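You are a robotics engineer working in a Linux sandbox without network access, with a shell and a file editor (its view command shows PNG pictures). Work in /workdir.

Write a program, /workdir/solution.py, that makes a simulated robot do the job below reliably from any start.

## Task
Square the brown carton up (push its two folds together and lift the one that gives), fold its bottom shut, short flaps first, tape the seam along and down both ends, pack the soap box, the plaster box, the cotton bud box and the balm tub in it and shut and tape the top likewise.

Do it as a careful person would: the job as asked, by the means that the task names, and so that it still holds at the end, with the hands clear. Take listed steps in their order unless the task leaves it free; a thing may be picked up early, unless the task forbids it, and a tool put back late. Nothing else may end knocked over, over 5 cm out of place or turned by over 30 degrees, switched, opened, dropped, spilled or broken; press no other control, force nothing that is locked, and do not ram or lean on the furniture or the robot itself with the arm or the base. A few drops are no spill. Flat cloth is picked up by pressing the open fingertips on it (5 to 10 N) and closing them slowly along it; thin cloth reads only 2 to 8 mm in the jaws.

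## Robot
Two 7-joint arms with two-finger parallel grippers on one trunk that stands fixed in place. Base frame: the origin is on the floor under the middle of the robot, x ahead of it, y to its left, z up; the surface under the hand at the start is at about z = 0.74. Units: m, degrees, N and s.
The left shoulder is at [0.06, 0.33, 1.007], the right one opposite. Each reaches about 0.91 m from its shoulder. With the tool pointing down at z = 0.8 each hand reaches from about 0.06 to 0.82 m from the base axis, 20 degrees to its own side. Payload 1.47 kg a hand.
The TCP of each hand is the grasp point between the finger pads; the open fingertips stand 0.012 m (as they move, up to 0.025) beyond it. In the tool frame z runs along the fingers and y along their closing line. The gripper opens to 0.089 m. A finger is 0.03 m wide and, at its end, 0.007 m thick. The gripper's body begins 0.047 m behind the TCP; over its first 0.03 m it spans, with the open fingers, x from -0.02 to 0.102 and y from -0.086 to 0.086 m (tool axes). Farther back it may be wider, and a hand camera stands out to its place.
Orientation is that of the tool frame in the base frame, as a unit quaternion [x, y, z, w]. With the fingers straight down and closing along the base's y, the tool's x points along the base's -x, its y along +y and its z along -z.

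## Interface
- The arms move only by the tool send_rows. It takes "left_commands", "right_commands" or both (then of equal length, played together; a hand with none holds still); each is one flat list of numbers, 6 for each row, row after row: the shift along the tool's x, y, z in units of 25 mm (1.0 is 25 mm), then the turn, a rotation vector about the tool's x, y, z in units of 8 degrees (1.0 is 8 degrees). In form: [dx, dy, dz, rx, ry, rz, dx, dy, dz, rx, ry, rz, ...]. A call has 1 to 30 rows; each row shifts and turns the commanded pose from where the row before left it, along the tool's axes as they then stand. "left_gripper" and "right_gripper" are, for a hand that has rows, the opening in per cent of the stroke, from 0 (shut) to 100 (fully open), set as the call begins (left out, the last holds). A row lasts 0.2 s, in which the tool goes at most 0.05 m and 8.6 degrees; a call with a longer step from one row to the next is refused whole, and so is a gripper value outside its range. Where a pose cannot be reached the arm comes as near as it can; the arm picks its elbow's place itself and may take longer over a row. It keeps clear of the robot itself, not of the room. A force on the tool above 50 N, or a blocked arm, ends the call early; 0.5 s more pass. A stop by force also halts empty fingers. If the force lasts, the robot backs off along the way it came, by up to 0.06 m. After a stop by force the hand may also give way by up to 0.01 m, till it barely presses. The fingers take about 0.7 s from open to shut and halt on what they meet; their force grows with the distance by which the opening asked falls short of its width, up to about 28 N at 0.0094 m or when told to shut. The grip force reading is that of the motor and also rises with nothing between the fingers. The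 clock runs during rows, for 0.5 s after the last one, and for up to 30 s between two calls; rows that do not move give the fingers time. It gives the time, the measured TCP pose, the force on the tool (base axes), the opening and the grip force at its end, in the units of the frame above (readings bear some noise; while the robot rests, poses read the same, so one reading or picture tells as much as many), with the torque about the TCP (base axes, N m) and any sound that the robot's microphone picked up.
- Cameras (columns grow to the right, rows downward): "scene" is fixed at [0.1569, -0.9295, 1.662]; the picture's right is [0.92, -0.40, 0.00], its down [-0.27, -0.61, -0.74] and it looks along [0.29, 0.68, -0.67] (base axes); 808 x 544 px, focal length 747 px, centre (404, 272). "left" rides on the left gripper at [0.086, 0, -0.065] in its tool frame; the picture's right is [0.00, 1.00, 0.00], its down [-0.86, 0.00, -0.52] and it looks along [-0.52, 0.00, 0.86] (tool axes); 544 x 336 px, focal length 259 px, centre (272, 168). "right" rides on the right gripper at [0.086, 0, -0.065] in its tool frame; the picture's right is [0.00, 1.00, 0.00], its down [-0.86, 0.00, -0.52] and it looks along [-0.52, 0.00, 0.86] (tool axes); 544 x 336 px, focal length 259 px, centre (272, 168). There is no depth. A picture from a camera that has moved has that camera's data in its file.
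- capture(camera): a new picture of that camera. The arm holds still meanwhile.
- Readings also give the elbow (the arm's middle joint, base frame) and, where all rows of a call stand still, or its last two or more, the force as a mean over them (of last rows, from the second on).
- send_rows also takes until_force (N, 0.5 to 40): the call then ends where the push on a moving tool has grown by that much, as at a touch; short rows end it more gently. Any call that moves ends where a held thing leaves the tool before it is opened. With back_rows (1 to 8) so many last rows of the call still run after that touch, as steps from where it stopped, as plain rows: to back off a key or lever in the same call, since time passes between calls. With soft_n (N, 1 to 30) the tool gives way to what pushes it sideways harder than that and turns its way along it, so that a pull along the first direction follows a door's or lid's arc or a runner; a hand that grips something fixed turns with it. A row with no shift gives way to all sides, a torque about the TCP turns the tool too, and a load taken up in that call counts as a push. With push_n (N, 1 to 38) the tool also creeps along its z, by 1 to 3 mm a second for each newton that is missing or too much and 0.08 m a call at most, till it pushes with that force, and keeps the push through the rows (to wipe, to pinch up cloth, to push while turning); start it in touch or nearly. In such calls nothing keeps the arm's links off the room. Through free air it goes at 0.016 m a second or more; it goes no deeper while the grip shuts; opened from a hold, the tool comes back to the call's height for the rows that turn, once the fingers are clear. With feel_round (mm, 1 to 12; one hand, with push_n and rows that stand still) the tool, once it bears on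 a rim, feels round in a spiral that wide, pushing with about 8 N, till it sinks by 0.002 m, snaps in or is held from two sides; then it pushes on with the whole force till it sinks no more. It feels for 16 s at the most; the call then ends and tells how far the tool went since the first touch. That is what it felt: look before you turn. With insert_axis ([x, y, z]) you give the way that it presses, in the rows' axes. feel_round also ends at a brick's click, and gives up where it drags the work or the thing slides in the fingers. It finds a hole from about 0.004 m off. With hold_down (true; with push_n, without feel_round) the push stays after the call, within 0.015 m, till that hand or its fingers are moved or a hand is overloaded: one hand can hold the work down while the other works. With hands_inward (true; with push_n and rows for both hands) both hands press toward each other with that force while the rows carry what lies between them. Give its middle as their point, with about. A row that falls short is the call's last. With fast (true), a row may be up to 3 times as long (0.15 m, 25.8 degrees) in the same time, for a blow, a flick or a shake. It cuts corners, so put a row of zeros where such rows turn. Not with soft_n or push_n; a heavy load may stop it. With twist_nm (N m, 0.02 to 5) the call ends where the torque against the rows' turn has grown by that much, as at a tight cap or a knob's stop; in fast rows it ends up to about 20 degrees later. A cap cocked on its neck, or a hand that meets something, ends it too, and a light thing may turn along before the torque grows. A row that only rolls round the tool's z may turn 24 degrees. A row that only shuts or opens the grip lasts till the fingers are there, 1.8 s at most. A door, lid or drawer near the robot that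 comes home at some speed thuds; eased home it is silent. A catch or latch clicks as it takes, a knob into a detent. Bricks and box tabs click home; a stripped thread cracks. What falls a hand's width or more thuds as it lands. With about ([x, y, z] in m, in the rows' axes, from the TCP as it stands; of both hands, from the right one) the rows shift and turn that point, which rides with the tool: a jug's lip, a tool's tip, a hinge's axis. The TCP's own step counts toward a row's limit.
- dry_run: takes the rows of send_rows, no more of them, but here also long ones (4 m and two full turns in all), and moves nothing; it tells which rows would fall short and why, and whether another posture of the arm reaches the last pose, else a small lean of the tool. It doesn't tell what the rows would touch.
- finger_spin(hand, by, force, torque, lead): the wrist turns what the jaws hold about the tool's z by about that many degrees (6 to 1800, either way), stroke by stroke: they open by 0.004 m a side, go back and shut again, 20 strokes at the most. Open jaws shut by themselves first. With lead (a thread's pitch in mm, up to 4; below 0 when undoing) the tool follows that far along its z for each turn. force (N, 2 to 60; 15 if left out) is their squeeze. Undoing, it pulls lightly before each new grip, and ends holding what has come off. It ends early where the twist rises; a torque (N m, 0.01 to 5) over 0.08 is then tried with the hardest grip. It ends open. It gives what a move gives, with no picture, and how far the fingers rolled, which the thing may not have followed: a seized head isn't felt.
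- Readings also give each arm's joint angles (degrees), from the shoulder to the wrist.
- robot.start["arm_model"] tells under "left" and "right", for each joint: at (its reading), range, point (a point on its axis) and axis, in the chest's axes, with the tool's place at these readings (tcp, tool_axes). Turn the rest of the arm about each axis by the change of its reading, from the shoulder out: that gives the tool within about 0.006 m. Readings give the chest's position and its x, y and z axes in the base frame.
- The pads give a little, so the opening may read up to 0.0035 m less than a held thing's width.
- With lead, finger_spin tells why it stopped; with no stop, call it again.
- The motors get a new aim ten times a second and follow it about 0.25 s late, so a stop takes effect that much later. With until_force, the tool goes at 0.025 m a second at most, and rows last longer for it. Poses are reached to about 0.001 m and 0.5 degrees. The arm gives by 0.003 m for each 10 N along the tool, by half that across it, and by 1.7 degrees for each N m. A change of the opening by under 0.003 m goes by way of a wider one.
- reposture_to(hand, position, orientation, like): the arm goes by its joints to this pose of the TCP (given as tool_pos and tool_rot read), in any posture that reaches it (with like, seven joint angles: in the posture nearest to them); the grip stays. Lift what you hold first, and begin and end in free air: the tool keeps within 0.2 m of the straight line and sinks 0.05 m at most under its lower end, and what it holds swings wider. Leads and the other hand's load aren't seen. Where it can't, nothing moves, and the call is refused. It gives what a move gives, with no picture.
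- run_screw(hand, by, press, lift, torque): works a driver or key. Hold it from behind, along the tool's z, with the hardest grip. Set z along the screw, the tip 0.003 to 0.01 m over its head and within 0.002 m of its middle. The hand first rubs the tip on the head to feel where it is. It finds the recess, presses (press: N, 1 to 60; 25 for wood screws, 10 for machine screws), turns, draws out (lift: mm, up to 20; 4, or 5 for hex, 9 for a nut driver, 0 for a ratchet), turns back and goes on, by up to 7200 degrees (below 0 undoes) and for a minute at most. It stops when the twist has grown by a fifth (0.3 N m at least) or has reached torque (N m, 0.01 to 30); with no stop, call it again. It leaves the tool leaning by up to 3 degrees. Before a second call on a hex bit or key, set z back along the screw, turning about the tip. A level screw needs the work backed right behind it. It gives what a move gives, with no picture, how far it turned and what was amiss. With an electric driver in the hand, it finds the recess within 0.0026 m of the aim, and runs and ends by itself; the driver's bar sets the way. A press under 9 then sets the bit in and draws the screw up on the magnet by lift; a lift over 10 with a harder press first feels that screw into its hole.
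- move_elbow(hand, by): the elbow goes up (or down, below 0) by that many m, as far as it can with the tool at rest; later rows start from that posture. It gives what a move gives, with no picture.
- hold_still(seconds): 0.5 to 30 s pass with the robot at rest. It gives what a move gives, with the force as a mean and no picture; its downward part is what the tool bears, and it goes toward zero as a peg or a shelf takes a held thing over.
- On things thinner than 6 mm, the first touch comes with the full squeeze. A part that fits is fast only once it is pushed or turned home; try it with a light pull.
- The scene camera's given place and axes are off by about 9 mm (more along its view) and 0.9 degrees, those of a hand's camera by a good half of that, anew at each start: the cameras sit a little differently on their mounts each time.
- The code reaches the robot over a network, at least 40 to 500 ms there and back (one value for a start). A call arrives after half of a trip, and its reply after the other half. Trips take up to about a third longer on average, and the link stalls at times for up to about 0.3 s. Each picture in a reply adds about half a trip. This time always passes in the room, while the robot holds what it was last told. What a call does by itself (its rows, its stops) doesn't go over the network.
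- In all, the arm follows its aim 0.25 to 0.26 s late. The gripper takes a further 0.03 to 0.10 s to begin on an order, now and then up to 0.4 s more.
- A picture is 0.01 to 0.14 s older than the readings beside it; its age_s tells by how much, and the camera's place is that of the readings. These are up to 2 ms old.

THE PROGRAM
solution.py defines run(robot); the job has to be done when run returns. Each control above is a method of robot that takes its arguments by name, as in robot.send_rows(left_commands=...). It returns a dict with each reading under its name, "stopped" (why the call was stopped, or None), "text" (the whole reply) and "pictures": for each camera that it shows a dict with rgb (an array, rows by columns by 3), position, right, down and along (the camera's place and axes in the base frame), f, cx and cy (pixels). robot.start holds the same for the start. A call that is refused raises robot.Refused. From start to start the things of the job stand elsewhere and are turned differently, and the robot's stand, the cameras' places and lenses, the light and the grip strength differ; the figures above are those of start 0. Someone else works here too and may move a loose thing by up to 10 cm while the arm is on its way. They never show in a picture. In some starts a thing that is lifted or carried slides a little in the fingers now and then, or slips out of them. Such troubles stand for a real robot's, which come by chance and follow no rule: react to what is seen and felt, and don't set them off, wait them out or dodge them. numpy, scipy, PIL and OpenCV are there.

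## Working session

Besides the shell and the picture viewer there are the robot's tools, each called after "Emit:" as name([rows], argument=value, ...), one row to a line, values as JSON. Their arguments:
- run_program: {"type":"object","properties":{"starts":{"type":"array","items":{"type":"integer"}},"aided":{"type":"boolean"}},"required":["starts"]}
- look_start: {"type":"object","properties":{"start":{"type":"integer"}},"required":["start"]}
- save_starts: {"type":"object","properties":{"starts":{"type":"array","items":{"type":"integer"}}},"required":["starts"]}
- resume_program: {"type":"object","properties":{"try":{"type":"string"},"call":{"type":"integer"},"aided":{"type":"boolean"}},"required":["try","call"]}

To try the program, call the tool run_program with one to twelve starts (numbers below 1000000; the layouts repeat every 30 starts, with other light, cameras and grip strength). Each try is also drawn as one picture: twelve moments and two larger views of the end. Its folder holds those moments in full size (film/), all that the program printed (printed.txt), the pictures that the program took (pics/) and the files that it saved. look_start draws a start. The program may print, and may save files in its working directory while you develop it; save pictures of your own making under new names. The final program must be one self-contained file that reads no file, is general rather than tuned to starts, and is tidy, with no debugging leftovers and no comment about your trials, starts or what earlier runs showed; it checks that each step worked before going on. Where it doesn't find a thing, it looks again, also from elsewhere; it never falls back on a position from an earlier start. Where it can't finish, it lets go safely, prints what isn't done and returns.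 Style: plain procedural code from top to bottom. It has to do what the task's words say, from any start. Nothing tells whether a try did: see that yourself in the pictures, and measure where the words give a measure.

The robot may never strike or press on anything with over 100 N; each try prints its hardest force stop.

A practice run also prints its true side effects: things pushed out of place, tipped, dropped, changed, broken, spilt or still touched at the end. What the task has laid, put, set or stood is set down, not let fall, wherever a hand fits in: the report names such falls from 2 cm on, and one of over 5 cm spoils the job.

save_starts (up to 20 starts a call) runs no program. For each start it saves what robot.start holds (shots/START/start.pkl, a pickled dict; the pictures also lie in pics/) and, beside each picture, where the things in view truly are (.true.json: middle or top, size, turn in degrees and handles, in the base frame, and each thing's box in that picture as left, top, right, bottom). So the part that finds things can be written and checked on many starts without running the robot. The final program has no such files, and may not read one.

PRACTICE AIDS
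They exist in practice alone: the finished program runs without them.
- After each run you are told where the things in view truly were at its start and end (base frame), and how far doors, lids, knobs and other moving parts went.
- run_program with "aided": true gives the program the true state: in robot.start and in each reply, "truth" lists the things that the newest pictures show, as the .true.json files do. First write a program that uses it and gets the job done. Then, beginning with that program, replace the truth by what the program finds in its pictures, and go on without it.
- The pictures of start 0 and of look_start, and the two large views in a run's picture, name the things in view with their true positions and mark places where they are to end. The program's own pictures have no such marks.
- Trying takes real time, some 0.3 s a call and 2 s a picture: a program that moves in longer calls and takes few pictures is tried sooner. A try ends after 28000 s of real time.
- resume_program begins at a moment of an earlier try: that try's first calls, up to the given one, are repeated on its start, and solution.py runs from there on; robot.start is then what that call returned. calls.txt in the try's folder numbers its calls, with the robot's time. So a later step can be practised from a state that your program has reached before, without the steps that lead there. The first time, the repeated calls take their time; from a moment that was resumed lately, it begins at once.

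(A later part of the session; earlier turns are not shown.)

```bash
cd /workdir; ls; wc -l src/*.py dev/*.py; cat src/a_base.py
```

```text
__pycache__
dev
pics
runs
shots
solution.py
src
start0
tmp
   262 src/a_base.py
    39 src/b_truth.py
   434 src/c_steps.py
    15 dev/cam.py
    62 dev/e1.py
    89 dev/e10.py
   100 dev/e11.py
   126 dev/e12.py
    34 dev/e2.py
    50 dev/e3.py
    13 dev/e4.py
    24 dev/e5.py
    23 dev/e6.py
    55 dev/e7.py
    44 dev/e8.py
    68 dev/e9.py
    35 dev/fitik.py
   167 dev/kin.py
   170 dev/lib0.py
    12 dev/mont.py
    84 dev/p1.py
    75 dev/p2.py
    34 dev/proxy.py
    69 dev/proxy2.py
     7 dev/rec.py
  2091 total
"""Square a flat carton, shut and tape its bottom, pack four goods in it, shut and tape its top.

Lengths are in metres and angles in degrees. A pose is (position, 3 x 3 axes) of a TCP. A carton's
own level axes are u (along its length, to the left) and v (across it, away from the robot).
"""
import re

import cv2
import numpy as np
from scipy.optimize import least_squares
from scipy.spatial.transform import Rotation

X, Y, Z = np.eye(3)
HANDS = ("left", "right")
SIDES = {"left": 1, "right": -1}
TABLE = 0.74

# The gripper, in tool axes.
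STROKE = 0.089
TIP = 0.0243
CAMERA_AT = np.array([0.086, 0.0, -0.065])
CAMERA_AXES = np.array([[0, -0.8565, -0.5163], [1, 0, 0], [0, -0.5163, 0.8565]])
# Wrist joint angles that pick an arm's posture.
CAMERA_FAR, CAMERA_OUT, CAMERA_UP, FROM_NEAR = (0, 70, 0), (20, 60, 90), (75, 55, -145), (-70, 20, 90)

# The carton: half its outer length, width and shut height, and the height of its middle by stance.
HALF_L, HALF_W, HALF_H, FLAP = 0.113, 0.0785, 0.0525, 0.075
MIDDLE = {"lying": 0.0785, "bottom up": 0.126, "upright": 0.0525}

# The tape gun, in its own axes: x from handle to nose, z up as it lies.
ROLLER, ROLLER_R = np.array([0.1415, -0.0505, 0.0]), 0.012
GUN_NOSE = np.array([0.152, -0.019, -0.029])
GUN_GRIP = np.array([-0.095, -0.019, -0.006])
GUN_MASS_AT = np.array([0.035, 0.0, 0.0])

# The goods: width, length and height.
GOODS = {"soap box": (0.052, 0.082, 0.030), "plaster box": (0.050, 0.075, 0.026),
         "cotton bud box": (0.050, 0.085, 0.034), "balm tub": (0.052, 0.052, 0.033)}
TRAY_TOP = TABLE + 0.006

S = {}


class Trouble(Exception):
    """A step did not go as it should."""


# ---------------------------------------------------------------- geometry

def sin(a):
    return np.sin(np.radians(a))


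def cos(a):
    return np.cos(np.radians(a))


def norm(v):
    return float(np.linalg.norm(v))


def unit(v):
    return np.asarray(v, float) / norm(v)


def turn(axis, angle):
    x, y, z = unit(axis)
    k = np.array([[0, -z, y], [z, 0, -x], [-y, x, 0]])
    return np.eye(3) + sin(angle) * k + (1 - cos(angle)) * k @ k


def rotvec(axes):
    return Rotation.from_matrix(axes).as_rotvec()


def tool_axes(z, x):
    z = unit(z)
    x = unit(x - z * (x @ z))
    return np.column_stack([x, np.cross(z, x), z])


def tip_length(width):
    return float(np.interp(width, [0, 0.0127, 0.036, 0.0623, STROKE], [TIP, 0.0251, 0.0246, 0.0208, 0.0123]))


def place(point, axes, offset):
    """The pose that brings a point of the tool (offset) to a point in the room."""
    return point - axes @ np.asarray(offset, float), axes


def shifted(pose, by):
    return pose[0] + by, pose[1]


def camera_pose(target, along, distance, down):
    """The pose from which a hand's camera looks at the target, with its picture's down as given."""
    view = tool_axes(along, down)
    camera = np.column_stack([-view[:, 1], view[:, 0], view[:, 2]])
    return place(target - view[:, 2] * distance, Rotation.from_matrix(camera @ CAMERA_AXES.T).as_matrix(), CAMERA_AT)


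# ---------------------------------------------------------------- arm model

def forward(hand, joints):
    """The TCP's position and axes, the Jacobian and the elbow at these joint angles."""
    model, chest = S["robot"].start["arm_model"][hand], np.array(S["robot"].start["chest position"])
    axes, shift, points, hinges = np.eye(3), np.zeros(3), [], []
    for axis, point, rest, angle in zip(model["axis"], model["point"], model["at"], joints):
        point = chest + point
        points.append(axes @ point + shift)
        hinges.append(axes @ unit(axis))
        step = turn(axis, angle - rest)
        shift, axes = shift + axes @ (point - step @ point), axes @ step
    tcp, hinges = axes @ (chest + model["tcp"]) + shift, np.array(hinges)
    jacobian = np.vstack([np.cross(hinges, tcp - points).T, 0.3 * hinges.T])
    return tcp, Rotation.from_matrix(axes @ np.array(model["tool_axes"]).T).as_matrix(), jacobian, points[3]


def solve(hand, pose, joints):
    limits = np.array(S["robot"].start["arm_model"][hand]["range"])
    for _ in range(80):
        tcp, axes, jacobian, _ = forward(hand, joints)
        error = np.r_[pose[0] - tcp, 0.3 * rotvec(pose[1] @ axes.T)]
        if norm(error) < 2e-4:
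            return joints
        step = jacobian.T @ np.linalg.solve(jacobian @ jacobian.T + 1e-4 * np.eye(6), error)
        joints = np.clip(joints + np.degrees(step * min(1, 0.3 / np.abs(step).max())), limits[:, 0] + 3, limits[:, 1] - 3)
    raise Trouble("a pose is out of the %s arm's reach" % hand)


def posture(hand, pose, wrist):
    """Joint angles for a pose, with the wrist near the given angles and the elbow high."""
    limits = np.array(S["robot"].start["arm_model"][hand]["range"])

    def cost(q):
        return 0.02 * (((2 * q - limits.sum(1)) / (limits[:, 1] - limits[:, 0])) ** 8).sum() - forward(hand, q)[3][2]

    joints = solve(hand, pose, np.array([25, 15, 0, 120, *wrist], float))
    for _ in range(60):
        free = np.linalg.svd(forward(hand, joints)[2])[2][-1]
        slope = cost(joints + free) - cost(joints - free)
        if abs(slope) < 2e-5:
            break
        joints = solve(hand, pose, joints - free * np.clip(slope * 4000, -6, 6))
    return joints


# ---------------------------------------------------------------- moving

def reading(hand, name):
    return np.array(S["now"][hand + "_" + name], float)


def measured(hand):
    return reading(hand, "tool_pos"), Rotation.from_quat(reading(hand, "tool_rot")).as_matrix()


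def between(a, b, count):
    spin = rotvec(a[1].T @ b[1])
    return [(a[0] + (b[0] - a[0]) * k, a[1] @ Rotation.from_rotvec(spin * k).as_matrix())
            for k in np.linspace(0, 1, count + 1)[1:]]


def commands(start, path):
    rows = []
    for a, b in zip([start] + path, path):
        rows += [*(a[1].T @ (b[0] - a[0]) / 0.025), *(np.degrees(rotvec(a[1].T @ b[1])) / 8)]
    return [float(x) for x in rows]


def note(reply):
    S["now"] = reply
    for line in re.findall(r"heard:(.*)", reply["text"]):
        S["heard"] += re.findall(r"[a-z]+", line)


def play(paths, widths=None, **options):
    """Run the hands along their lists of poses. Returns False where a touch ended the move."""
    count, done = len(next(iter(paths.values()))), 0
    while done < count:
        call = dict(options)
        before = {hand: measured(hand) for hand in HANDS}
        for hand, path in paths.items():
            call[hand + "_commands"] = commands(S[hand], path[done:done + 30])
            S[hand] = path[done:done + 30][-1]
            if widths and hand in widths:
                call[hand + "_gripper"] = float(np.clip(100 * widths[hand] / STROKE, 0, 100))
        note(S["robot"].send_rows(**call))
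        stopped, short = S["now"]["stopped"], "out of reach" in S["now"]["text"]
        if stopped or short:
            for hand in HANDS:
                if hand in paths:
                    S[hand] = measured(hand)
                elif stopped and "measured one" in stopped:
                    # A stop also takes the push off a hand that stands still.
                    note(S["robot"].send_rows(**{hand + "_commands": commands(before[hand], between(before[hand], S[hand], 2))}))
        if any(reading(hand, "width") < 0.008 for hand in S["holding"]):
            S["holding"].clear()
            raise Trouble("a thing slipped out of the fingers")
        if short:
            raise Trouble("a pose is out of reach")
        if not stopped:
            done += 30
        elif "left the tool" in stopped:
            done += max(1, int(re.search(r"row (\d+)", stopped).group(1)) - 1)
        elif "as was asked" in stopped:
            return False
        else:
            raise Trouble("the arm met something")
    return True


def go(targets, step=0.04, spin=8.0, rows=1, widths=None, **options):
    """Move the hands straight to their poses, by at most step and spin a row."""
    for hand, (position, axes) in targets.items():
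        rows = max(rows, norm(position - S[hand][0]) / step, np.degrees(norm(rotvec(S[hand][1].T @ axes))) / spin)
    return play({hand: between(S[hand], pose, int(np.ceil(rows))) for hand, pose in targets.items()}, widths, **options)


def sweep(poses_at, values, widths=None, **options):
    """Move through poses_at(value), one row for each value."""
    stations = [poses_at(value) for value in values]
    return play({hand: [poses[hand] for poses in stations] for hand in stations[0]}, widths, **options)


def span(a, b, step):
    return np.linspace(a, b, int(abs(b - a) / step) + 2)[1:]


def shift(hand, by, **options):
    return go({hand: shifted(S[hand], by)}, **options)


def grip(hand, width):
    go({hand: S[hand]}, rows=4, widths={hand: width})


def wait(seconds):
    note(S["robot"].hold_still(seconds=seconds))


def swing(hand, pose, wrist):
    """Take an empty hand through free air to a pose, in the posture that the wrist angles pick."""
    start, goal = reading(hand, "joint angles"), posture(hand, pose, wrist)
    for k in np.linspace(0, 1, int(np.abs(goal - start).max() / 70) + 2)[1:]:
        joints = start + (goal - start) * k
        position, axes = pose if k == 1 else forward(hand, joints)[:2]
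        note(S["robot"].reposture_to(hand=hand, position=position.tolist(), like=joints.tolist(),
                                     orientation=Rotation.from_matrix(axes).as_quat().tolist()))
        if S["now"]["stopped"]:
            S[hand] = measured(hand)
            raise Trouble("the arm met something")
        S[hand] = (position, axes)


def rise(hands=HANDS, height=1.0):
    """Lift the hands straight up to a height where they clear all things on the table."""
    low = {hand: shifted(S[hand], Z * (height - S[hand][0][2])) for hand in hands if S[hand][0][2] < height - 0.005}
    if low:
        go(low, step=0.03)
```

```bash
cd /workdir; cat src/b_truth.py; cat src/c_steps.py
```

```text
# ---- practice only: the seeing layer from the truth
def photos(hands):
    T={}
    for h in hands:
        r=S['robot'].capture(camera=h)
        for t in r.get('truth',[]): T[t['name']]=t
    return T
def true_box(T):
    out=[]; A=np.array
    for n in ('back','right','left'):
        t=T.get('brown carton %s wall'%n)
        if not t: continue
        ax=unit(t['axis']); d=A(t['centre'])-t['pivot']; d=unit(d-ax*(d@ax)); W=180-t['now'] if n=='back' else t['now']
        if n=='back': u=d; w=turn(ax,W)@-u; c=A(t['centre'])-0.0765*w
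        else:
            w=d if n=='right' else -d; u=-turn(ax,-W)@w; c=A(t['centre'])+(0.1115*u if n=='right' else -0.1115*u)
        out.append((c,u,w,-ax))
    if not out: return None
    c,u,w,a=np.mean(out,0); u=unit(u*[1,1,0]); u*=np.sign(u[1])
    st='lying' if abs(a[2])<.5 else 'upright' if a[2]>0 else 'bottom up'
    e='top' if st=='upright' else 'bottom'; f=lambda n:T.get('brown carton %s %s flap'%(n,e),{}).get('now',np.nan)
    return dict(mid=c,u=u,v=np.cross(u,Z),angle=W,stance=st,short=(f('left'),f('right')),long=(f('front'),f('back')))
def see_carton(hands):
    b=true_box(photos(hands))
    if b is None: b=true_box(photos(['scene']))
    S['box']=b; return b
def see_flat_carton(): return see_carton(HANDS)
def see_gun(guess=None):
    g=photos(['right']).get('red tape gun') or photos(['scene'])['red tape gun']; return np.array(g['centre']),turn(Z,g['yaw'])
def see_held_gun():
    g=photos(['right'])['red tape gun']; p,R=measured('right'); c=R.T@(np.array(g['centre'])-p); h=R.T@(np.array(g['handles'][0])-p); d=c-h
    tau=np.degrees(np.arctan2(d[2],d[0])); G=np.column_stack([[cos(tau),0,sin(tau)],[0,-1,0],[sin(tau),0,-cos(tau)]])
    S['held']=(h-G@[-.094,-.019,0],G)
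def see_good(name,guess=None):
    g=photos(['left']).get(name) or photos(['scene'])[name]; c=np.array(g['centre'])
    return c,(turn(Z,g['yaw'])@Y if name!='balm tub' else guess[1] if guess else X)
def see_packed(name): photos(['left'])


# ---------------------------------------------------------------- the carton

def approach_carton(poses_at, wrist=None, widths=None):
    """Bring the hands to poses over the carton and look, till the carton stays where it was seen."""
    for _ in range(4):
        box = S["box"]
        if wrist:
            rise()
            for hand, pose in poses_at(box).items():
                swing(hand, shifted(pose, Z * max(0, 1.0 - pose[0][2])), wrist)
        go(poses_at(box), rows=4, widths=widths)
        wrist, seen = None, see_carton(poses_at(box))
        if norm(seen["mid"] - box["mid"]) < 0.025 and seen["u"] @ box["u"] > cos(8):
            return seen
    raise Trouble("the carton does not stay in its place")


def survey():
    """Find the carton and the tape gun, and pick the place to work at."""
    for hand, y in (("right", -0.17), ("left", 0.26)):
        swing(hand, camera_pose(np.array([0.47, y, TABLE]), -Z, 0.45, -X), CAMERA_FAR)
    x, y = front_wall(see_flat_carton())[:2]
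    S["work"] = np.array([max(0.44, x - 0.087), max(-0.135, y - 0.155), TABLE])


def front_wall(box):
    """The middle of the wall that a lying carton rests on, at the table's height."""
    point = box["mid"] + box["u"] * 0.075 * cos(box["angle"])
    return np.array([point[0], point[1], TABLE])


def square_up():
    """Push the two folds together, lift the right one, and bend the walls past square so that they spring back to it."""
    gap = 0.030

    def left_edge(box, s, lean):
        axes = tool_axes(-sin(lean) * box["u"] - cos(lean) * Z, box["v"])
        return place(front_wall(box) + s * box["u"] + Z * (0.0003 + 0.014 * sin(lean)), axes, [0, 0.007, TIP])

    def right_edge(box, s, height, lean):
        axes = tool_axes(sin(lean) * box["u"] - cos(lean) * Z, box["v"])
        return place(front_wall(box) + s * box["u"] + Z * height, axes, [0, gap / 2, tip_length(gap)])

    def outside(box, margin, lift=0.0):
        start = box["angle"] if box["angle"] > 10 else 2
        return {"left": shifted(left_edge(box, 0.11 + margin, 10), Z * lift),
                "right": right_edge(box, -0.11 - 0.15 * cos(start) - margin, 0.008 + 0.15 * (sin(start) - sin(2)) + lift, 20)}

    box = approach_carton(lambda b: outside(b, 0.014, 0.07), CAMERA_FAR, {"left": 0, "right": gap})
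    u, start = box["u"], box["angle"] if box["angle"] > 10 else 2
    go(outside(box, 0.014, 0.02), step=0.02)
    go(outside(box, 0.014), step=0.005)
    squeeze = np.interp(start, [0, 10, 30, 80], [0.017, 0.017, 0.006, 0.002])
    go(outside(box, -squeeze), rows=10)
    (left, left_axes), (right, right_axes) = measured("left"), measured("right")
    left_fold = (left + left_axes @ [0, 0.007, TIP] - front_wall(box)) @ u
    hinge = (right + right_axes @ [0, gap / 2, tip_length(gap)] - front_wall(box)) @ u + 0.15 * cos(start)

    def opening(angle):
        slide = 0.04 * (angle - start) / (90 - start)
        push = np.interp(angle, [0, 10, 30, 80], [0.018, 0.018, 0.006, 0.002])
        sag = np.interp(angle, [0, 20, 60, 80], [0, 0, 0.005, 0.007])
        return {"left": left_edge(box, left_fold - slide - push, np.interp(angle, [20, 70], [10, 25])),
                "right": right_edge(box, hinge - slide + (push - 0.15) * cos(angle), 0.008 + 0.15 * (sin(angle) - sin(2)) - sag, 20)}

    def top_edge(angle, sag=None, lean=0):
        sag = np.interp(angle, [85, 110, 125], [0.005, 0.003, 0.001]) if sag is None else sag
        return {"right": right_edge(box, hinge - 0.04 - 0.15 * cos(angle), 0.0065 + 0.15 * sin(angle) - sag, lean)}

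    angles = np.r_[span(2, 15, 1.3), span(15, 80, 2.6)]
    sweep(opening, angles[angles > min(start, 79)])
    go({"left": shifted(S["left"], u * 0.002), **top_edge(86, 0.010, 10)}, rows=6)
    go({"left": shifted(S["left"], u * 0.003), **top_edge(92, 0.007, 2)}, rows=6)
    shift("left", u * 0.012 + Z * 0.004, rows=3)
    shift("left", u * 0.02 + Z * 0.06)
    shift("left", u * 0.10 + Z * 0.12)
    sweep(top_edge, span(92, 135, 3))
    wait(22)
    sweep(top_edge, span(135, 105, 3))
    go(top_edge(100, -0.02), rows=4)
    shift("right", -u * 0.10 + Z * 0.10)
    S["box"] = dict(box, mid=front_wall(box) - u * 0.04 + Z * MIDDLE["lying"], angle=90.0)
    box = approach_carton(over_ends, CAMERA_UP)
    if abs(box["angle"] - 90) > 8:
        raise Trouble("the carton is not square")


def at_ends(point, u, tilt, reach):
    """Both hands with their fingertips on the end walls, reach from the point, swung by tilt about u."""
    down = turn(u, tilt) @ -Z
    return {hand: place(point + side * reach * u, tool_axes(-side * cos(38) * u + sin(38) * down, -down), [0.015, 0, tip_length(0.056)])
            for hand, side in SIDES.items()}


def over_ends(box):
    return at_ends(np.array([box["mid"][0], box["mid"][1], 0.97]), box["u"], 0, 0.20)


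def quarter_turn(tilt, end_tilt, stance, spot, above=0.0):
    """Press the carton between the hands, above its middle by so much, turn it about its length and set it on a spot."""
    box = approach_carton(over_ends, CAMERA_UP, {"left": 0.056, "right": 0.056})
    if box["stance"] == stance:
        return
    u, hold = box["u"], box["mid"] + Z * above
    go(at_ends(hold + Z * 0.04, u, tilt, 0.15))
    if not go(at_ends(hold, u, tilt, 0.128), step=0.015):
        raise Trouble("a hand met the carton")
    go(at_ends(hold, u, tilt, 0.107), step=0.004)
    if min(side * reading(hand, "contact_force") @ u for hand, side in SIDES.items()) < 3:
        raise Trouble("the hands do not hold the carton")
    rest = spot + Z * MIDDLE[stance] + turn(Y, end_tilt - tilt) @ Z * above
    high, end = np.array([hold[0], hold[1], 0.905 + above]), np.array([rest[0], rest[1], 0.905 + above])
    go(at_ends(high, u, tilt, 0.107), step=0.015)
    sweep(lambda k: at_ends(high + (end - high) * k, unit(u + (Y - u) * k), tilt + (end_tilt - tilt) * k, 0.107), span(0, 1, 0.05))
    go(at_ends(rest + Z * 0.008, Y, end_tilt, 0.107), step=0.012)
    go(at_ends(rest, Y, end_tilt, 0.107), step=0.003)
    go(at_ends(rest, Y, end_tilt, 0.12), step=0.004)
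    go(at_ends(rest + Z * 0.03, Y, end_tilt, 0.15), step=0.015)
    S["box"] = dict(box, mid=spot + Z * MIDDLE[stance], u=Y, v=X, stance=stance)
    if approach_carton(over_ends)["stance"] != stance:
        raise Trouble("the carton did not come to stand " + stance)


def fold_short_flaps():
    """Fold both short flaps in together, far enough and for long enough that they stay down."""
    def pressing(box, angle, off=0.0, lift=0.0):
        poses = {}
        for hand, side in SIDES.items():
            inward = -side * box["u"]
            along, out = sin(angle) * inward + cos(angle) * Z, sin(angle) * Z - cos(angle) * inward
            point = box["mid"] - 0.1115 * inward + Z * (0.047 + lift) + 0.055 * along + (0.0015 + off) * out
            edge = -0.015 * np.clip((105 - angle) / 15, -1, 1)
            poses[hand] = place(point, tool_axes(sin(15) * inward - cos(15) * Z, -inward), [edge, 0, TIP])
        return poses

    def hovering(box):
        return pressing(box, 0, 0.03, 0.07)

    box = approach_carton(hovering, CAMERA_OUT, {"left": 0, "right": 0})
    if min(box["short"]) < 70:
        deepest = 138 if box["stance"] == "upright" else 142
        go(pressing(box, 0, 0.025), step=0.02)
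        go(pressing(box, 0), step=0.008)
        sweep(lambda angle: pressing(box, angle), np.r_[span(0, 130, 6), span(130, deepest, 3)])
        wait(30)
        sweep(lambda angle: pressing(box, angle), span(deepest, 60, 6))
        go(pressing(box, 45, lift=0.07), step=0.02)
        S["box"] = dict(box, short=(86.0, 86.0))
        if min(approach_carton(hovering)["short"]) < 70:
            raise Trouble("a short flap does not stay down")


def from_near(box):
    """The left hand's axes for holding the seam, leaning back out of the tape gun's way."""
    back = sin(28) * box["u"] - cos(28) * box["v"]
    return tool_axes(-sin(47) * back - cos(47) * Z, -back)


def on_seam(box, s, lift):
    """The left hand with one open fingertip on each long flap."""
    return place(box["mid"] + s * box["u"] + Z * (HALF_H + lift), from_near(box), [-0.015, 0, tip_length(0.06)])


def fold_long_flaps():
    """Fold both long flaps shut and leave the left hand holding them."""
    def pressing(box, angle, off=0.0, lift=0.0):
        u, poses = box["u"], {}
        for hand, side in SIDES.items():
            inward = side * box["v"]
            along, out = sin(angle) * inward + cos(angle) * Z, sin(angle) * Z - cos(angle) * inward
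            radius = np.interp(angle, [40, 90], [0.052, 0.064 if side > 0 else 0.052])
            point = box["mid"] - 0.0765 * inward + Z * (0.051 + lift) + radius * along + (0.0015 + off) * out - 0.06 * u
            axes = from_near(box) if side > 0 else tool_axes(sin(28) * u - cos(28) * Z, -u)
            poses[hand] = place(point + out * (0.015 * abs(axes[:, 0] @ out) + 0.007 * abs(axes[:, 1] @ out)), axes, [0, 0, TIP])
        return poses

    def hovering(box):
        return pressing(box, 0, 0.02, 0.07)

    rise()
    swing("right", shifted(hovering(S["box"])["right"], Z * 0.03 - Y * 0.05), CAMERA_OUT)
    swing("left", shifted(hovering(S["box"])["left"], Z * 0.04 + Y * 0.12), FROM_NEAR)
    box = approach_carton(hovering, widths={"left": 0, "right": 0})
    u, v = box["u"], box["v"]
    go(pressing(box, 0, 0.02), step=0.02)
    go(pressing(box, 0), step=0.008)
    sweep(lambda angle: pressing(box, angle), span(0, 94, 5))
    for width in (0.02, 0.04, 0.06):
        point = box["mid"] - 0.057 * u - 0.020 * v + Z * 0.056
        go({"left": place(point, from_near(box), [-0.015, width / 2 + 0.0035, tip_length(width)])}, rows=2, widths={"left": width})
    go({"left": on_seam(box, -0.031, -0.010)}, rows=3)
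    shift("right", Z * 0.02, step=0.005)
    shift("right", Z * 0.09 - u * 0.09)
    S["box"] = dict(box, long=(90.0, 90.0))
    box = see_carton(["right"])
    if min(box["long"]) < 84 or reading("left", "contact_force")[2] < 6:
        raise Trouble("the long flaps are not held shut")


# ---------------------------------------------------------------- the tape gun

def about_nose(gun, angle, lean, lift=0.0):
    """The right hand at the handle of a gun that is tipped up about its nose."""
    point = gun[0] + gun[1] @ (GUN_NOSE + turn(Y, angle) @ (GUN_GRIP - GUN_NOSE)) + Z * lift
    return {"right": place(point, gun[1] @ turn(Y, -lean) @ np.diag([1.0, -1, -1]), [0, 0, 0.0245])}


def take_gun():
    """Pinch the handle lightly, tip the gun up till it hangs from the fingers, then grip it hard."""
    swing("right", camera_pose(np.array([S["work"][0] + 0.03, S["work"][1] - 0.29, TABLE]), -Z, 0.40, -X), CAMERA_FAR)
    grip("right", STROKE)
    gun = see_gun()
    for _ in range(4):
        go(about_nose(gun, 0, 0, 0.16), widths={"right": 0.056})
        go(about_nose(gun, 0, 0, 0.07), step=0.03)
        guess, gun = gun, see_gun(gun)
        if norm(gun[0] - guess[0]) < 0.015:
            break
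    S.setdefault("gun home", gun)
    go(about_nose(gun, 0, 0, 0.03), step=0.02)
    if not go(about_nose(gun, 0, 0), step=0.006, until_force=8):
        raise Trouble("the fingers met the tape gun")
    go(about_nose(gun, 0, 0), rows=5, widths={"right": 0.0187})
    if not 0.0195 < reading("right", "width") < 0.026:
        raise Trouble("the fingers did not get the gun's handle")
    S["holding"].add("right")
    sweep(lambda angle: about_nose(gun, angle, 0.52 * angle), span(0, 65, 2.5))
    grip("right", 0)
    go(about_nose(gun, 65, 0.52 * 65, 0.06), step=0.01)
    go({"right": (np.array([S["work"][0] + 0.07, S["work"][1] - 0.25, 1.13]), tool_axes(-Z, X))}, step=0.02, spin=4)
    wait(1.5)
    S["weight"] = reading("right", "contact_force")[2]
    see_held_gun()


def return_gun():
    """Stand the gun on its nose where it lay, and lay it down with a light grip."""
    gun, (_, held) = S["gun home"], S["held"]
    lean = np.degrees(np.arctan2(held[2, 0], held[0, 0])) - 60

    def laying(angle, lift=0.0):
        return about_nose(gun, angle, lean * angle / 60, lift)

    rise(["right"], 1.08)
    go(laying(60, 0.10), step=0.02, spin=5)
    go(laying(60, 0.035), step=0.02)
    go(laying(60, -0.004), step=0.005, until_force=3)
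    sweep(laying, span(60, 3, 2.5), {"right": 0.0187})
    go(laying(0, -0.004), step=0.003, until_force=4)
    S["holding"].clear()
    grip("right", 0.056)
    shift("right", Z * 0.07, step=0.02)
    if norm(see_gun(gun)[0] - gun[0]) > 0.04:
        raise Trouble("the tape gun is not back in its place")
    rise(["right"])


def gun_at(box, s, height, lean, aside=0.0):
    """The right hand's pose for the roller's middle at s along the seam and a height over the shut flaps."""
    ahead = -box["u"]
    axes = tool_axes(box["v"], -cos(lean) * ahead - sin(lean) * Z)
    point = box["mid"] + s * ahead + Z * (HALF_H + height) + aside * box["v"]
    return {"right": place(point, axes @ S["held"][1].T, S["held"][0] + S["held"][1] @ ROLLER)}


def roller_state(box, lean):
    """Where the roller is, and the force on it: as a vector, and as an angle from the first wall's normal."""
    position, axes = measured("right")
    origin, gun = axes @ S["held"][0], axes @ S["held"][1]
    arm, weight = origin + gun @ ROLLER, Z * S["weight"]
    moment = reading("right", "moment") - np.cross(origin + gun @ GUN_MASS_AT, weight)
    force = unit(arm) * ((reading("right", "contact_force") - weight) @ unit(arm)) + np.cross(moment, arm) / (arm @ arm)
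    force -= box["v"] * (force @ box["v"])
    if norm(force) > 18:
        raise Trouble("the roller is caught")
    at = position + arm - box["mid"]
    return {"s": -at @ box["u"], "height": at[2] - HALF_H, "aside": at @ box["v"], "force": force, "lean": lean,
            "angle": (np.degrees(np.arctan2(force[2], force @ box["u"])) + 90) % 360 - 90}


def roll(box, state, by, angle, push, lean=None):
    """Move the roller on, pressing it with push on a face whose normal has that angle."""
    lean = state["lean"] if lean is None else lean
    ahead = -box["u"]

    def give(force, lean):
        along = cos(lean) * ahead + sin(lean) * Z
        return 0.0026 * force - 0.0021 * along * (along @ force)

    roller = S["held"][0] + S["held"][1] @ ROLLER
    point = S["right"][0] + S["right"][1] @ roller + by - 0.5 * state["aside"] * box["v"]
    point += give(state["force"], state["lean"]) - give(push * (sin(angle) * Z - cos(angle) * ahead), lean)
    pose = place(point, turn(np.cross(Z, ahead), state["lean"] - lean) @ S["right"][1], roller)
    rows = int(max(norm(pose[0] - S["right"][0]) / 0.006, abs(lean - state["lean"]) / 2.5)) + 1
    play({"right": between(S["right"], pose, rows) + [pose] * 3})
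    return roller_state(box, lean)


def tape_seam():
    """Roll tape up the left wall, along the seam and down the right wall, and cut it."""
    box, stay = S["box"], np.zeros(3)
    u, v = box["u"], box["v"]
    for s, height, lean, aside in ((0.15, 0.035, 50, 0.08), (-0.16, 0.035, 50, 0.08), (-0.16, -0.02, 72, 0), (-0.15, -0.065, 86, 0)):
        go(gun_at(box, s, height, lean, aside), step=0.03, spin=5)
    see_held_gun()
    go(gun_at(box, -0.15, -0.065, 86), rows=3)
    S["heard"].clear()
    state = roll(box, roller_state(box, 86), -u * 0.025, 0, 1)
    for push in (2.5, 3, 3.5, 4, 4.5, 5, 5):
        state = roll(box, state, stay, 0, push)
    while state["angle"] < 20 and state["height"] < 0.015:
        state = roll(box, state, Z * np.clip(-0.004 - state["height"], 0.005, 0.015), 0, 5)
    for _ in range(10):
        if state["angle"] < 76:
            a = np.clip(state["angle"], 0, 90)
            b = min(a + 30, 90)
            state = roll(box, state, ROLLER_R * ((cos(b) - cos(a)) * u + (sin(b) - sin(a)) * Z), b, 5)
    for _ in range(2):
        state = roll(box, state, -u * 0.012, 90, 7)
    shift("left", Z * 0.03, step=0.004)
    shift("left", -v * 0.12, step=0.02)
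    state = roller_state(box, 86)
    while state["s"] < 0.085:
        state = roll(box, state, -u * 0.02, 90, 7, np.interp(state["s"] + 0.02, [-0.085, 0.085], [86, 38]))
    go({"left": shifted(on_seam(box, 0.06, 0.02), -v * 0.12)}, step=0.02)
    go({"left": on_seam(box, 0.06, 0.02)}, step=0.02)
    go({"left": on_seam(box, 0.06, -0.010)}, step=0.005)
    state = roller_state(box, state["lean"])
    while state["force"][2] > 2.5 and state["s"] < 0.14:
        state = roll(box, state, -u * 0.004, 90, 5.5, 38)
    state = roll(box, state, -u * 0.003 - Z * 0.012, 180, 0)
    for _ in range(4):
        if -state["force"] @ u < 4.2:
            state = roll(box, state, stay, 180, 5)
    for _ in range(4):
        state = roll(box, state, -Z * 0.0125, 180, 5)
    whole = "snap" not in S["heard"]
    S["heard"].clear()
    for lean in (42, 46, 50, 54):
        if "snap" not in S["heard"]:
            state = roll(box, state, stay, 180, 5, lean)
    roll(box, state, stay, 180, 0)
    shift("right", -u * 0.03, step=0.005)
    go(gun_at(box, 0.20, 0.0, 60), step=0.015, spin=4)
    see_held_gun()
    shift("left", Z * 0.03, step=0.005)
    shift("left", Z * 0.06 + u * 0.12 - v * 0.03, step=0.03)
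    if not whole:
        print("the tape parted")


# ---------------------------------------------------------------- the goods

def take_good(name):
    """Grip one of the goods across its width, with the camera on the side away from the arm."""
    width, _, height = GOODS[name]

    def over(good, lift):
        middle, along = good
        along = along * np.sign(along @ (middle - [0.06, 0.33, 0]))
        point = np.array([middle[0], middle[1], middle[2] - height / 2 + 0.009 + lift])
        return {"left": place(point, tool_axes(-Z, along), [0, 0, tip_length(width)])}

    rise(["left"])
    swing("left", camera_pose(np.array([S["work"][0] + 0.06, 0.30, TABLE]), -Z, 0.45, -X), CAMERA_FAR)
    good = see_good(name)
    for _ in range(4):
        go(over(good, 0.12), widths={"left": width + 0.022})
        go(over(good, 0.06), step=0.03)
        guess, good = good, see_good(name, good)
        if norm(good[0] - guess[0]) < 0.015:
            break
    go(over(good, 0.04), step=0.02)
    if not go(over(good, 0), step=0.006, until_force=6):
        raise Trouble("the fingers met the " + name)
    grip("left", width - 0.008)
    if abs(reading("left", "width") - width) > 0.0045:
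        raise Trouble("the fingers did not get the " + name)
    go(over(good, 0.08), step=0.02)


def pack(name, end, side):
    """Set one of the goods into a quarter of the carton. The far ones are then pushed to the wall, to leave room for the fingers."""
    width, _, height = GOODS[name]

    def inside(box, s, aside, lift, lean=0.0):
        u, v = box["u"], box["v"]
        point = box["mid"] + end * s * u + aside * v + Z * (lift + 0.007 - HALF_H)
        return {"left": place(point, tool_axes(sin(lean) * v - cos(lean) * Z, -end * u), [0, 0, tip_length(width)])}

    take_good(name)
    go({"left": (S["left"][0] * [1, 1, 0] + [-0.04, 0, 0.98], S["left"][1])}, step=0.03)
    twist = np.degrees(np.arctan2(S["left"][1][1, 0], S["left"][1][0, 0]))
    go({"left": (np.array([S["work"][0], S["box"]["mid"][1] + 0.2, 1.0]), tool_axes(-Z, turn(Z, (twist - 90 * end) / 2) @ X))}, step=0.03, spin=6)
    box = approach_carton(lambda b: {**inside(b, 0.028, 0, 0.215), "right": over_ends(b)["right"]})
    if not (go(inside(box, 0.028, 0, 0.062), step=0.008, until_force=6)):
        raise Trouble("the hand met the carton")
    go(inside(box, 0.047, 0.028 * side, 0.055, 16 * side), step=0.008, spin=3)
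    go(inside(box, 0.047, 0.028 * side, 0.010, 16 * side), step=0.004, until_force=3)
    grip("left", width + 0.007)
    go(inside(box, 0.047, 0.028 * side, 0.055, 16 * side), step=0.008)
    go(inside(box, 0.040, -0.012 * (side > 0), 0.060), step=0.008, spin=3, widths={"left": 0})
    if side > 0:
        go(inside(box, 0.045, -0.014, 0.012), step=0.008, until_force=4)
        go(inside(box, 0.045, 0.075 - width - 0.013, 0.012), step=0.004)
    go(inside(box, 0.030, 0, 0.06), step=0.015)
    go(inside(box, 0.028, 0, 0.215), step=0.025)
    see_packed(name)


# ---------------------------------------------------------------- the job

def shut_and_tape():
    fold_short_flaps()
    fold_long_flaps()
    take_gun()
    tape_seam()
    return_gun()
    approach_carton(over_ends, CAMERA_UP)


def run(robot):
    S.clear()
    S.update(robot=robot, now=robot.start, heard=[], holding=set())
    S.update({hand: measured(hand) for hand in HANDS})
    survey()
    square_up()
    quarter_turn(-10, 80, "bottom up", S["work"])
    shut_and_tape()
    quarter_turn(80, -10, "lying", S["work"] + [-0.02, 0.04, 0])
    quarter_turn(80, -10, "upright", S["work"] * [1, 0, 1] - Y * 0.085, 0.03)
    for name, end, side in zip(GOODS, (-1, -1, 1, 1), (1, -1, 1, -1)):
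        pack(name, end, side)
    shut_and_tape()
```

```bash
cd /workdir; cat dev/mk.sh; cat dev/proxy2.py; cat dev/rec.py
```

```text
#!/bin/bash
# mk.sh truth|see [try N]
cd /workdir
{ cat src/a_base.py; [ $1 = truth ] && cat src/b_truth.py || cat src/b_see.py; cat src/c_steps.py; [ $1 = see ] && sed -n '/^def true_box/,/^def see_carton/p' src/b_truth.py | head -n -1
if [ -n "$2" ]; then echo "_SRC='$(ls -d /workdir/runs/$2*)/rec.pkl'; _N=$3"; else echo "_SRC=None; _N=0"; fi; cat dev/proxy2.py; } > solution.py; python -m py_compile solution.py


# ---- practice-only wrapper: records and logs replies, replays them when resuming ----
import pickle as _pk, builtins as _bi, traceback as _tb, sys as _sys
_LOG=open('log.txt','w'); _TR={}
def dbg(*a): _bi.print(*a,file=_LOG); _LOG.flush()
def _f(p,k=1): return ','.join('%.0f'%(x*k) for x in p)
def _truth(T):
    o=[]; D={t['name']:t for t in T}
    try:
        b=true_box(D)
        if b: o.append('B[%s] y%.0f W%.0f %s s%s l%s'%(_f(b['mid'],1000),np.degrees(np.arctan2(b['v'][1],b['v'][0])),b['angle'],b['stance'][:2],_f(b['short']),_f(b['long'])))
    except NameError: pass
    return ' '.join(o),D
class _Proxy:
    def __init__(s,robot,src,n):
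        s.r=robot; s.Refused=robot.Refused; s.n=n; s.i=0; s.f=open('rec.pkl','wb'); s.old=[]
        if src:
            with open(src,'rb') as f:
                try:
                    while True: s.old.append(_pk.load(f))
                except EOFError: pass
            s.start=s.old.pop(0)
        else: s.start=robot.start
        _pk.dump(s.start,s.f); s.warned=0; s.last={}
    def __getattr__(s,name):
        def call(**kw):
            s.i+=1; globals()['CALL']=s.i; name_=name
            fr=[(f.name,f.lineno) for f in _tb.extract_stack()[:-1] if 'solution' in f.filename]
            fr=[f for f in fr if f[0] not in ('run','go','play','sweep','shift','photos','<lambda>','attempt')]
            if s.i<=s.n:
                nm,k,rep=s.old[s.i-1][:3]
                same=nm==name and k.keys()==kw.keys() and all((np.shape(k[a])==np.shape(kw[a]) and np.allclose(k[a],kw[a],atol=0.06 if a!='like' else 3)) if not isinstance(k[a],str) else k[a]==kw[a] for a in k)
                if not same and s.warned<3: s.warned+=1; _bi.print('REPLAY MISMATCH at call',s.i,nm,name)
                kw=k; name_=nm
            else:
                try: rep=getattr(s.r,name)(**kw)
                except s.Refused as e: rep=('refused',str(e))
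            keep={k:S[k] for k in ('box','held','work') if k in S}
            _pk.dump((name_,kw,rep,fr,keep),s.f); s.f.flush()
            where='>'.join(f[0] for f in fr[-2:])+':%d'%(fr[-1][1] if fr else 0)
            if isinstance(rep,tuple): dbg('#%d'%s.i,where,'REFUSED',rep[1]); raise s.Refused(rep[1])
            tr,D=_truth(rep.get('truth',[])); _TR.update(D); line='#%d %s'%(s.i,where)
            if name_=='capture': line+=' PIC '+kw['camera']
            else:
                line+=' t%.0f'%rep['time_s']
                for h in HANDS:
                    F=rep[h+'_contact_force']
                    if h+'_commands' in kw or kw.get('hand')==h or norm(F)>2.5: line+=' %s[%s] F[%s] w%.0f'%(h[0].upper(),_f(rep[h+'_tool_pos'],1000),_f(F),1000*rep[h+'_width'])
                if name_=='reposture_to': line+=' q'+_f(rep[kw['hand']+'_joint angles'])
            if tr!=s.last.get('B'): line+=' '+tr; s.last['B']=tr
            for n,t in D.items():
                if n in GOODS or n=='red tape gun':
                    x='%s[%s] y%.0f t%.0f'%(n.split()[-2][:3],_f(t['centre'],1000),t['yaw'],t['tilt']); o=s.last.get(n)
                    if o is None or (norm(np.array(t['centre'])-o)>.0025 and (name_=='capture' or n in GOODS or 'roll' not in where)): line+=' '+x; s.last[n]=np.array(t['centre'])
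            if 'heard' in rep['text']: line+=' <%s>'%rep['text'].split('heard:')[-1].split('\n')[0].strip()
            if rep['stopped']: line+=' STOP '+rep['stopped'][11:70]
            if 'out of reach' in rep['text']: line+=' SHORT '+[l for l in rep['text'].split('\n') if 'out of reach' in l][0][:200]
            dbg(line)
            return rep
        return call
_rs=roller_state
def roller_state(box,lean):
    st=_rs(box,lean); dbg('      b%.0f s%.0f h%.0f v%.0f f%.1f a%.0f'%(lean,st['s']*1e3,st['height']*1e3,st['aside']*1e3,norm(st['force']),st['angle'])); return st
_run=run
def run(robot):
    try: _run(_Proxy(robot,_SRC,_N))
    except Exception: _bi.print(_tb.format_exc()[-700:]); dbg(_tb.format_exc()[-300:])
    _bi.print('calls',globals().get('CALL'))
import pickle,glob
def load(tr):
    f=open(glob.glob('/workdir/runs/%s*/rec.pkl'%tr)[0],'rb'); L=[]
    try:
        while True: L.append(pickle.load(f))
    except EOFError: pass
    return L
```

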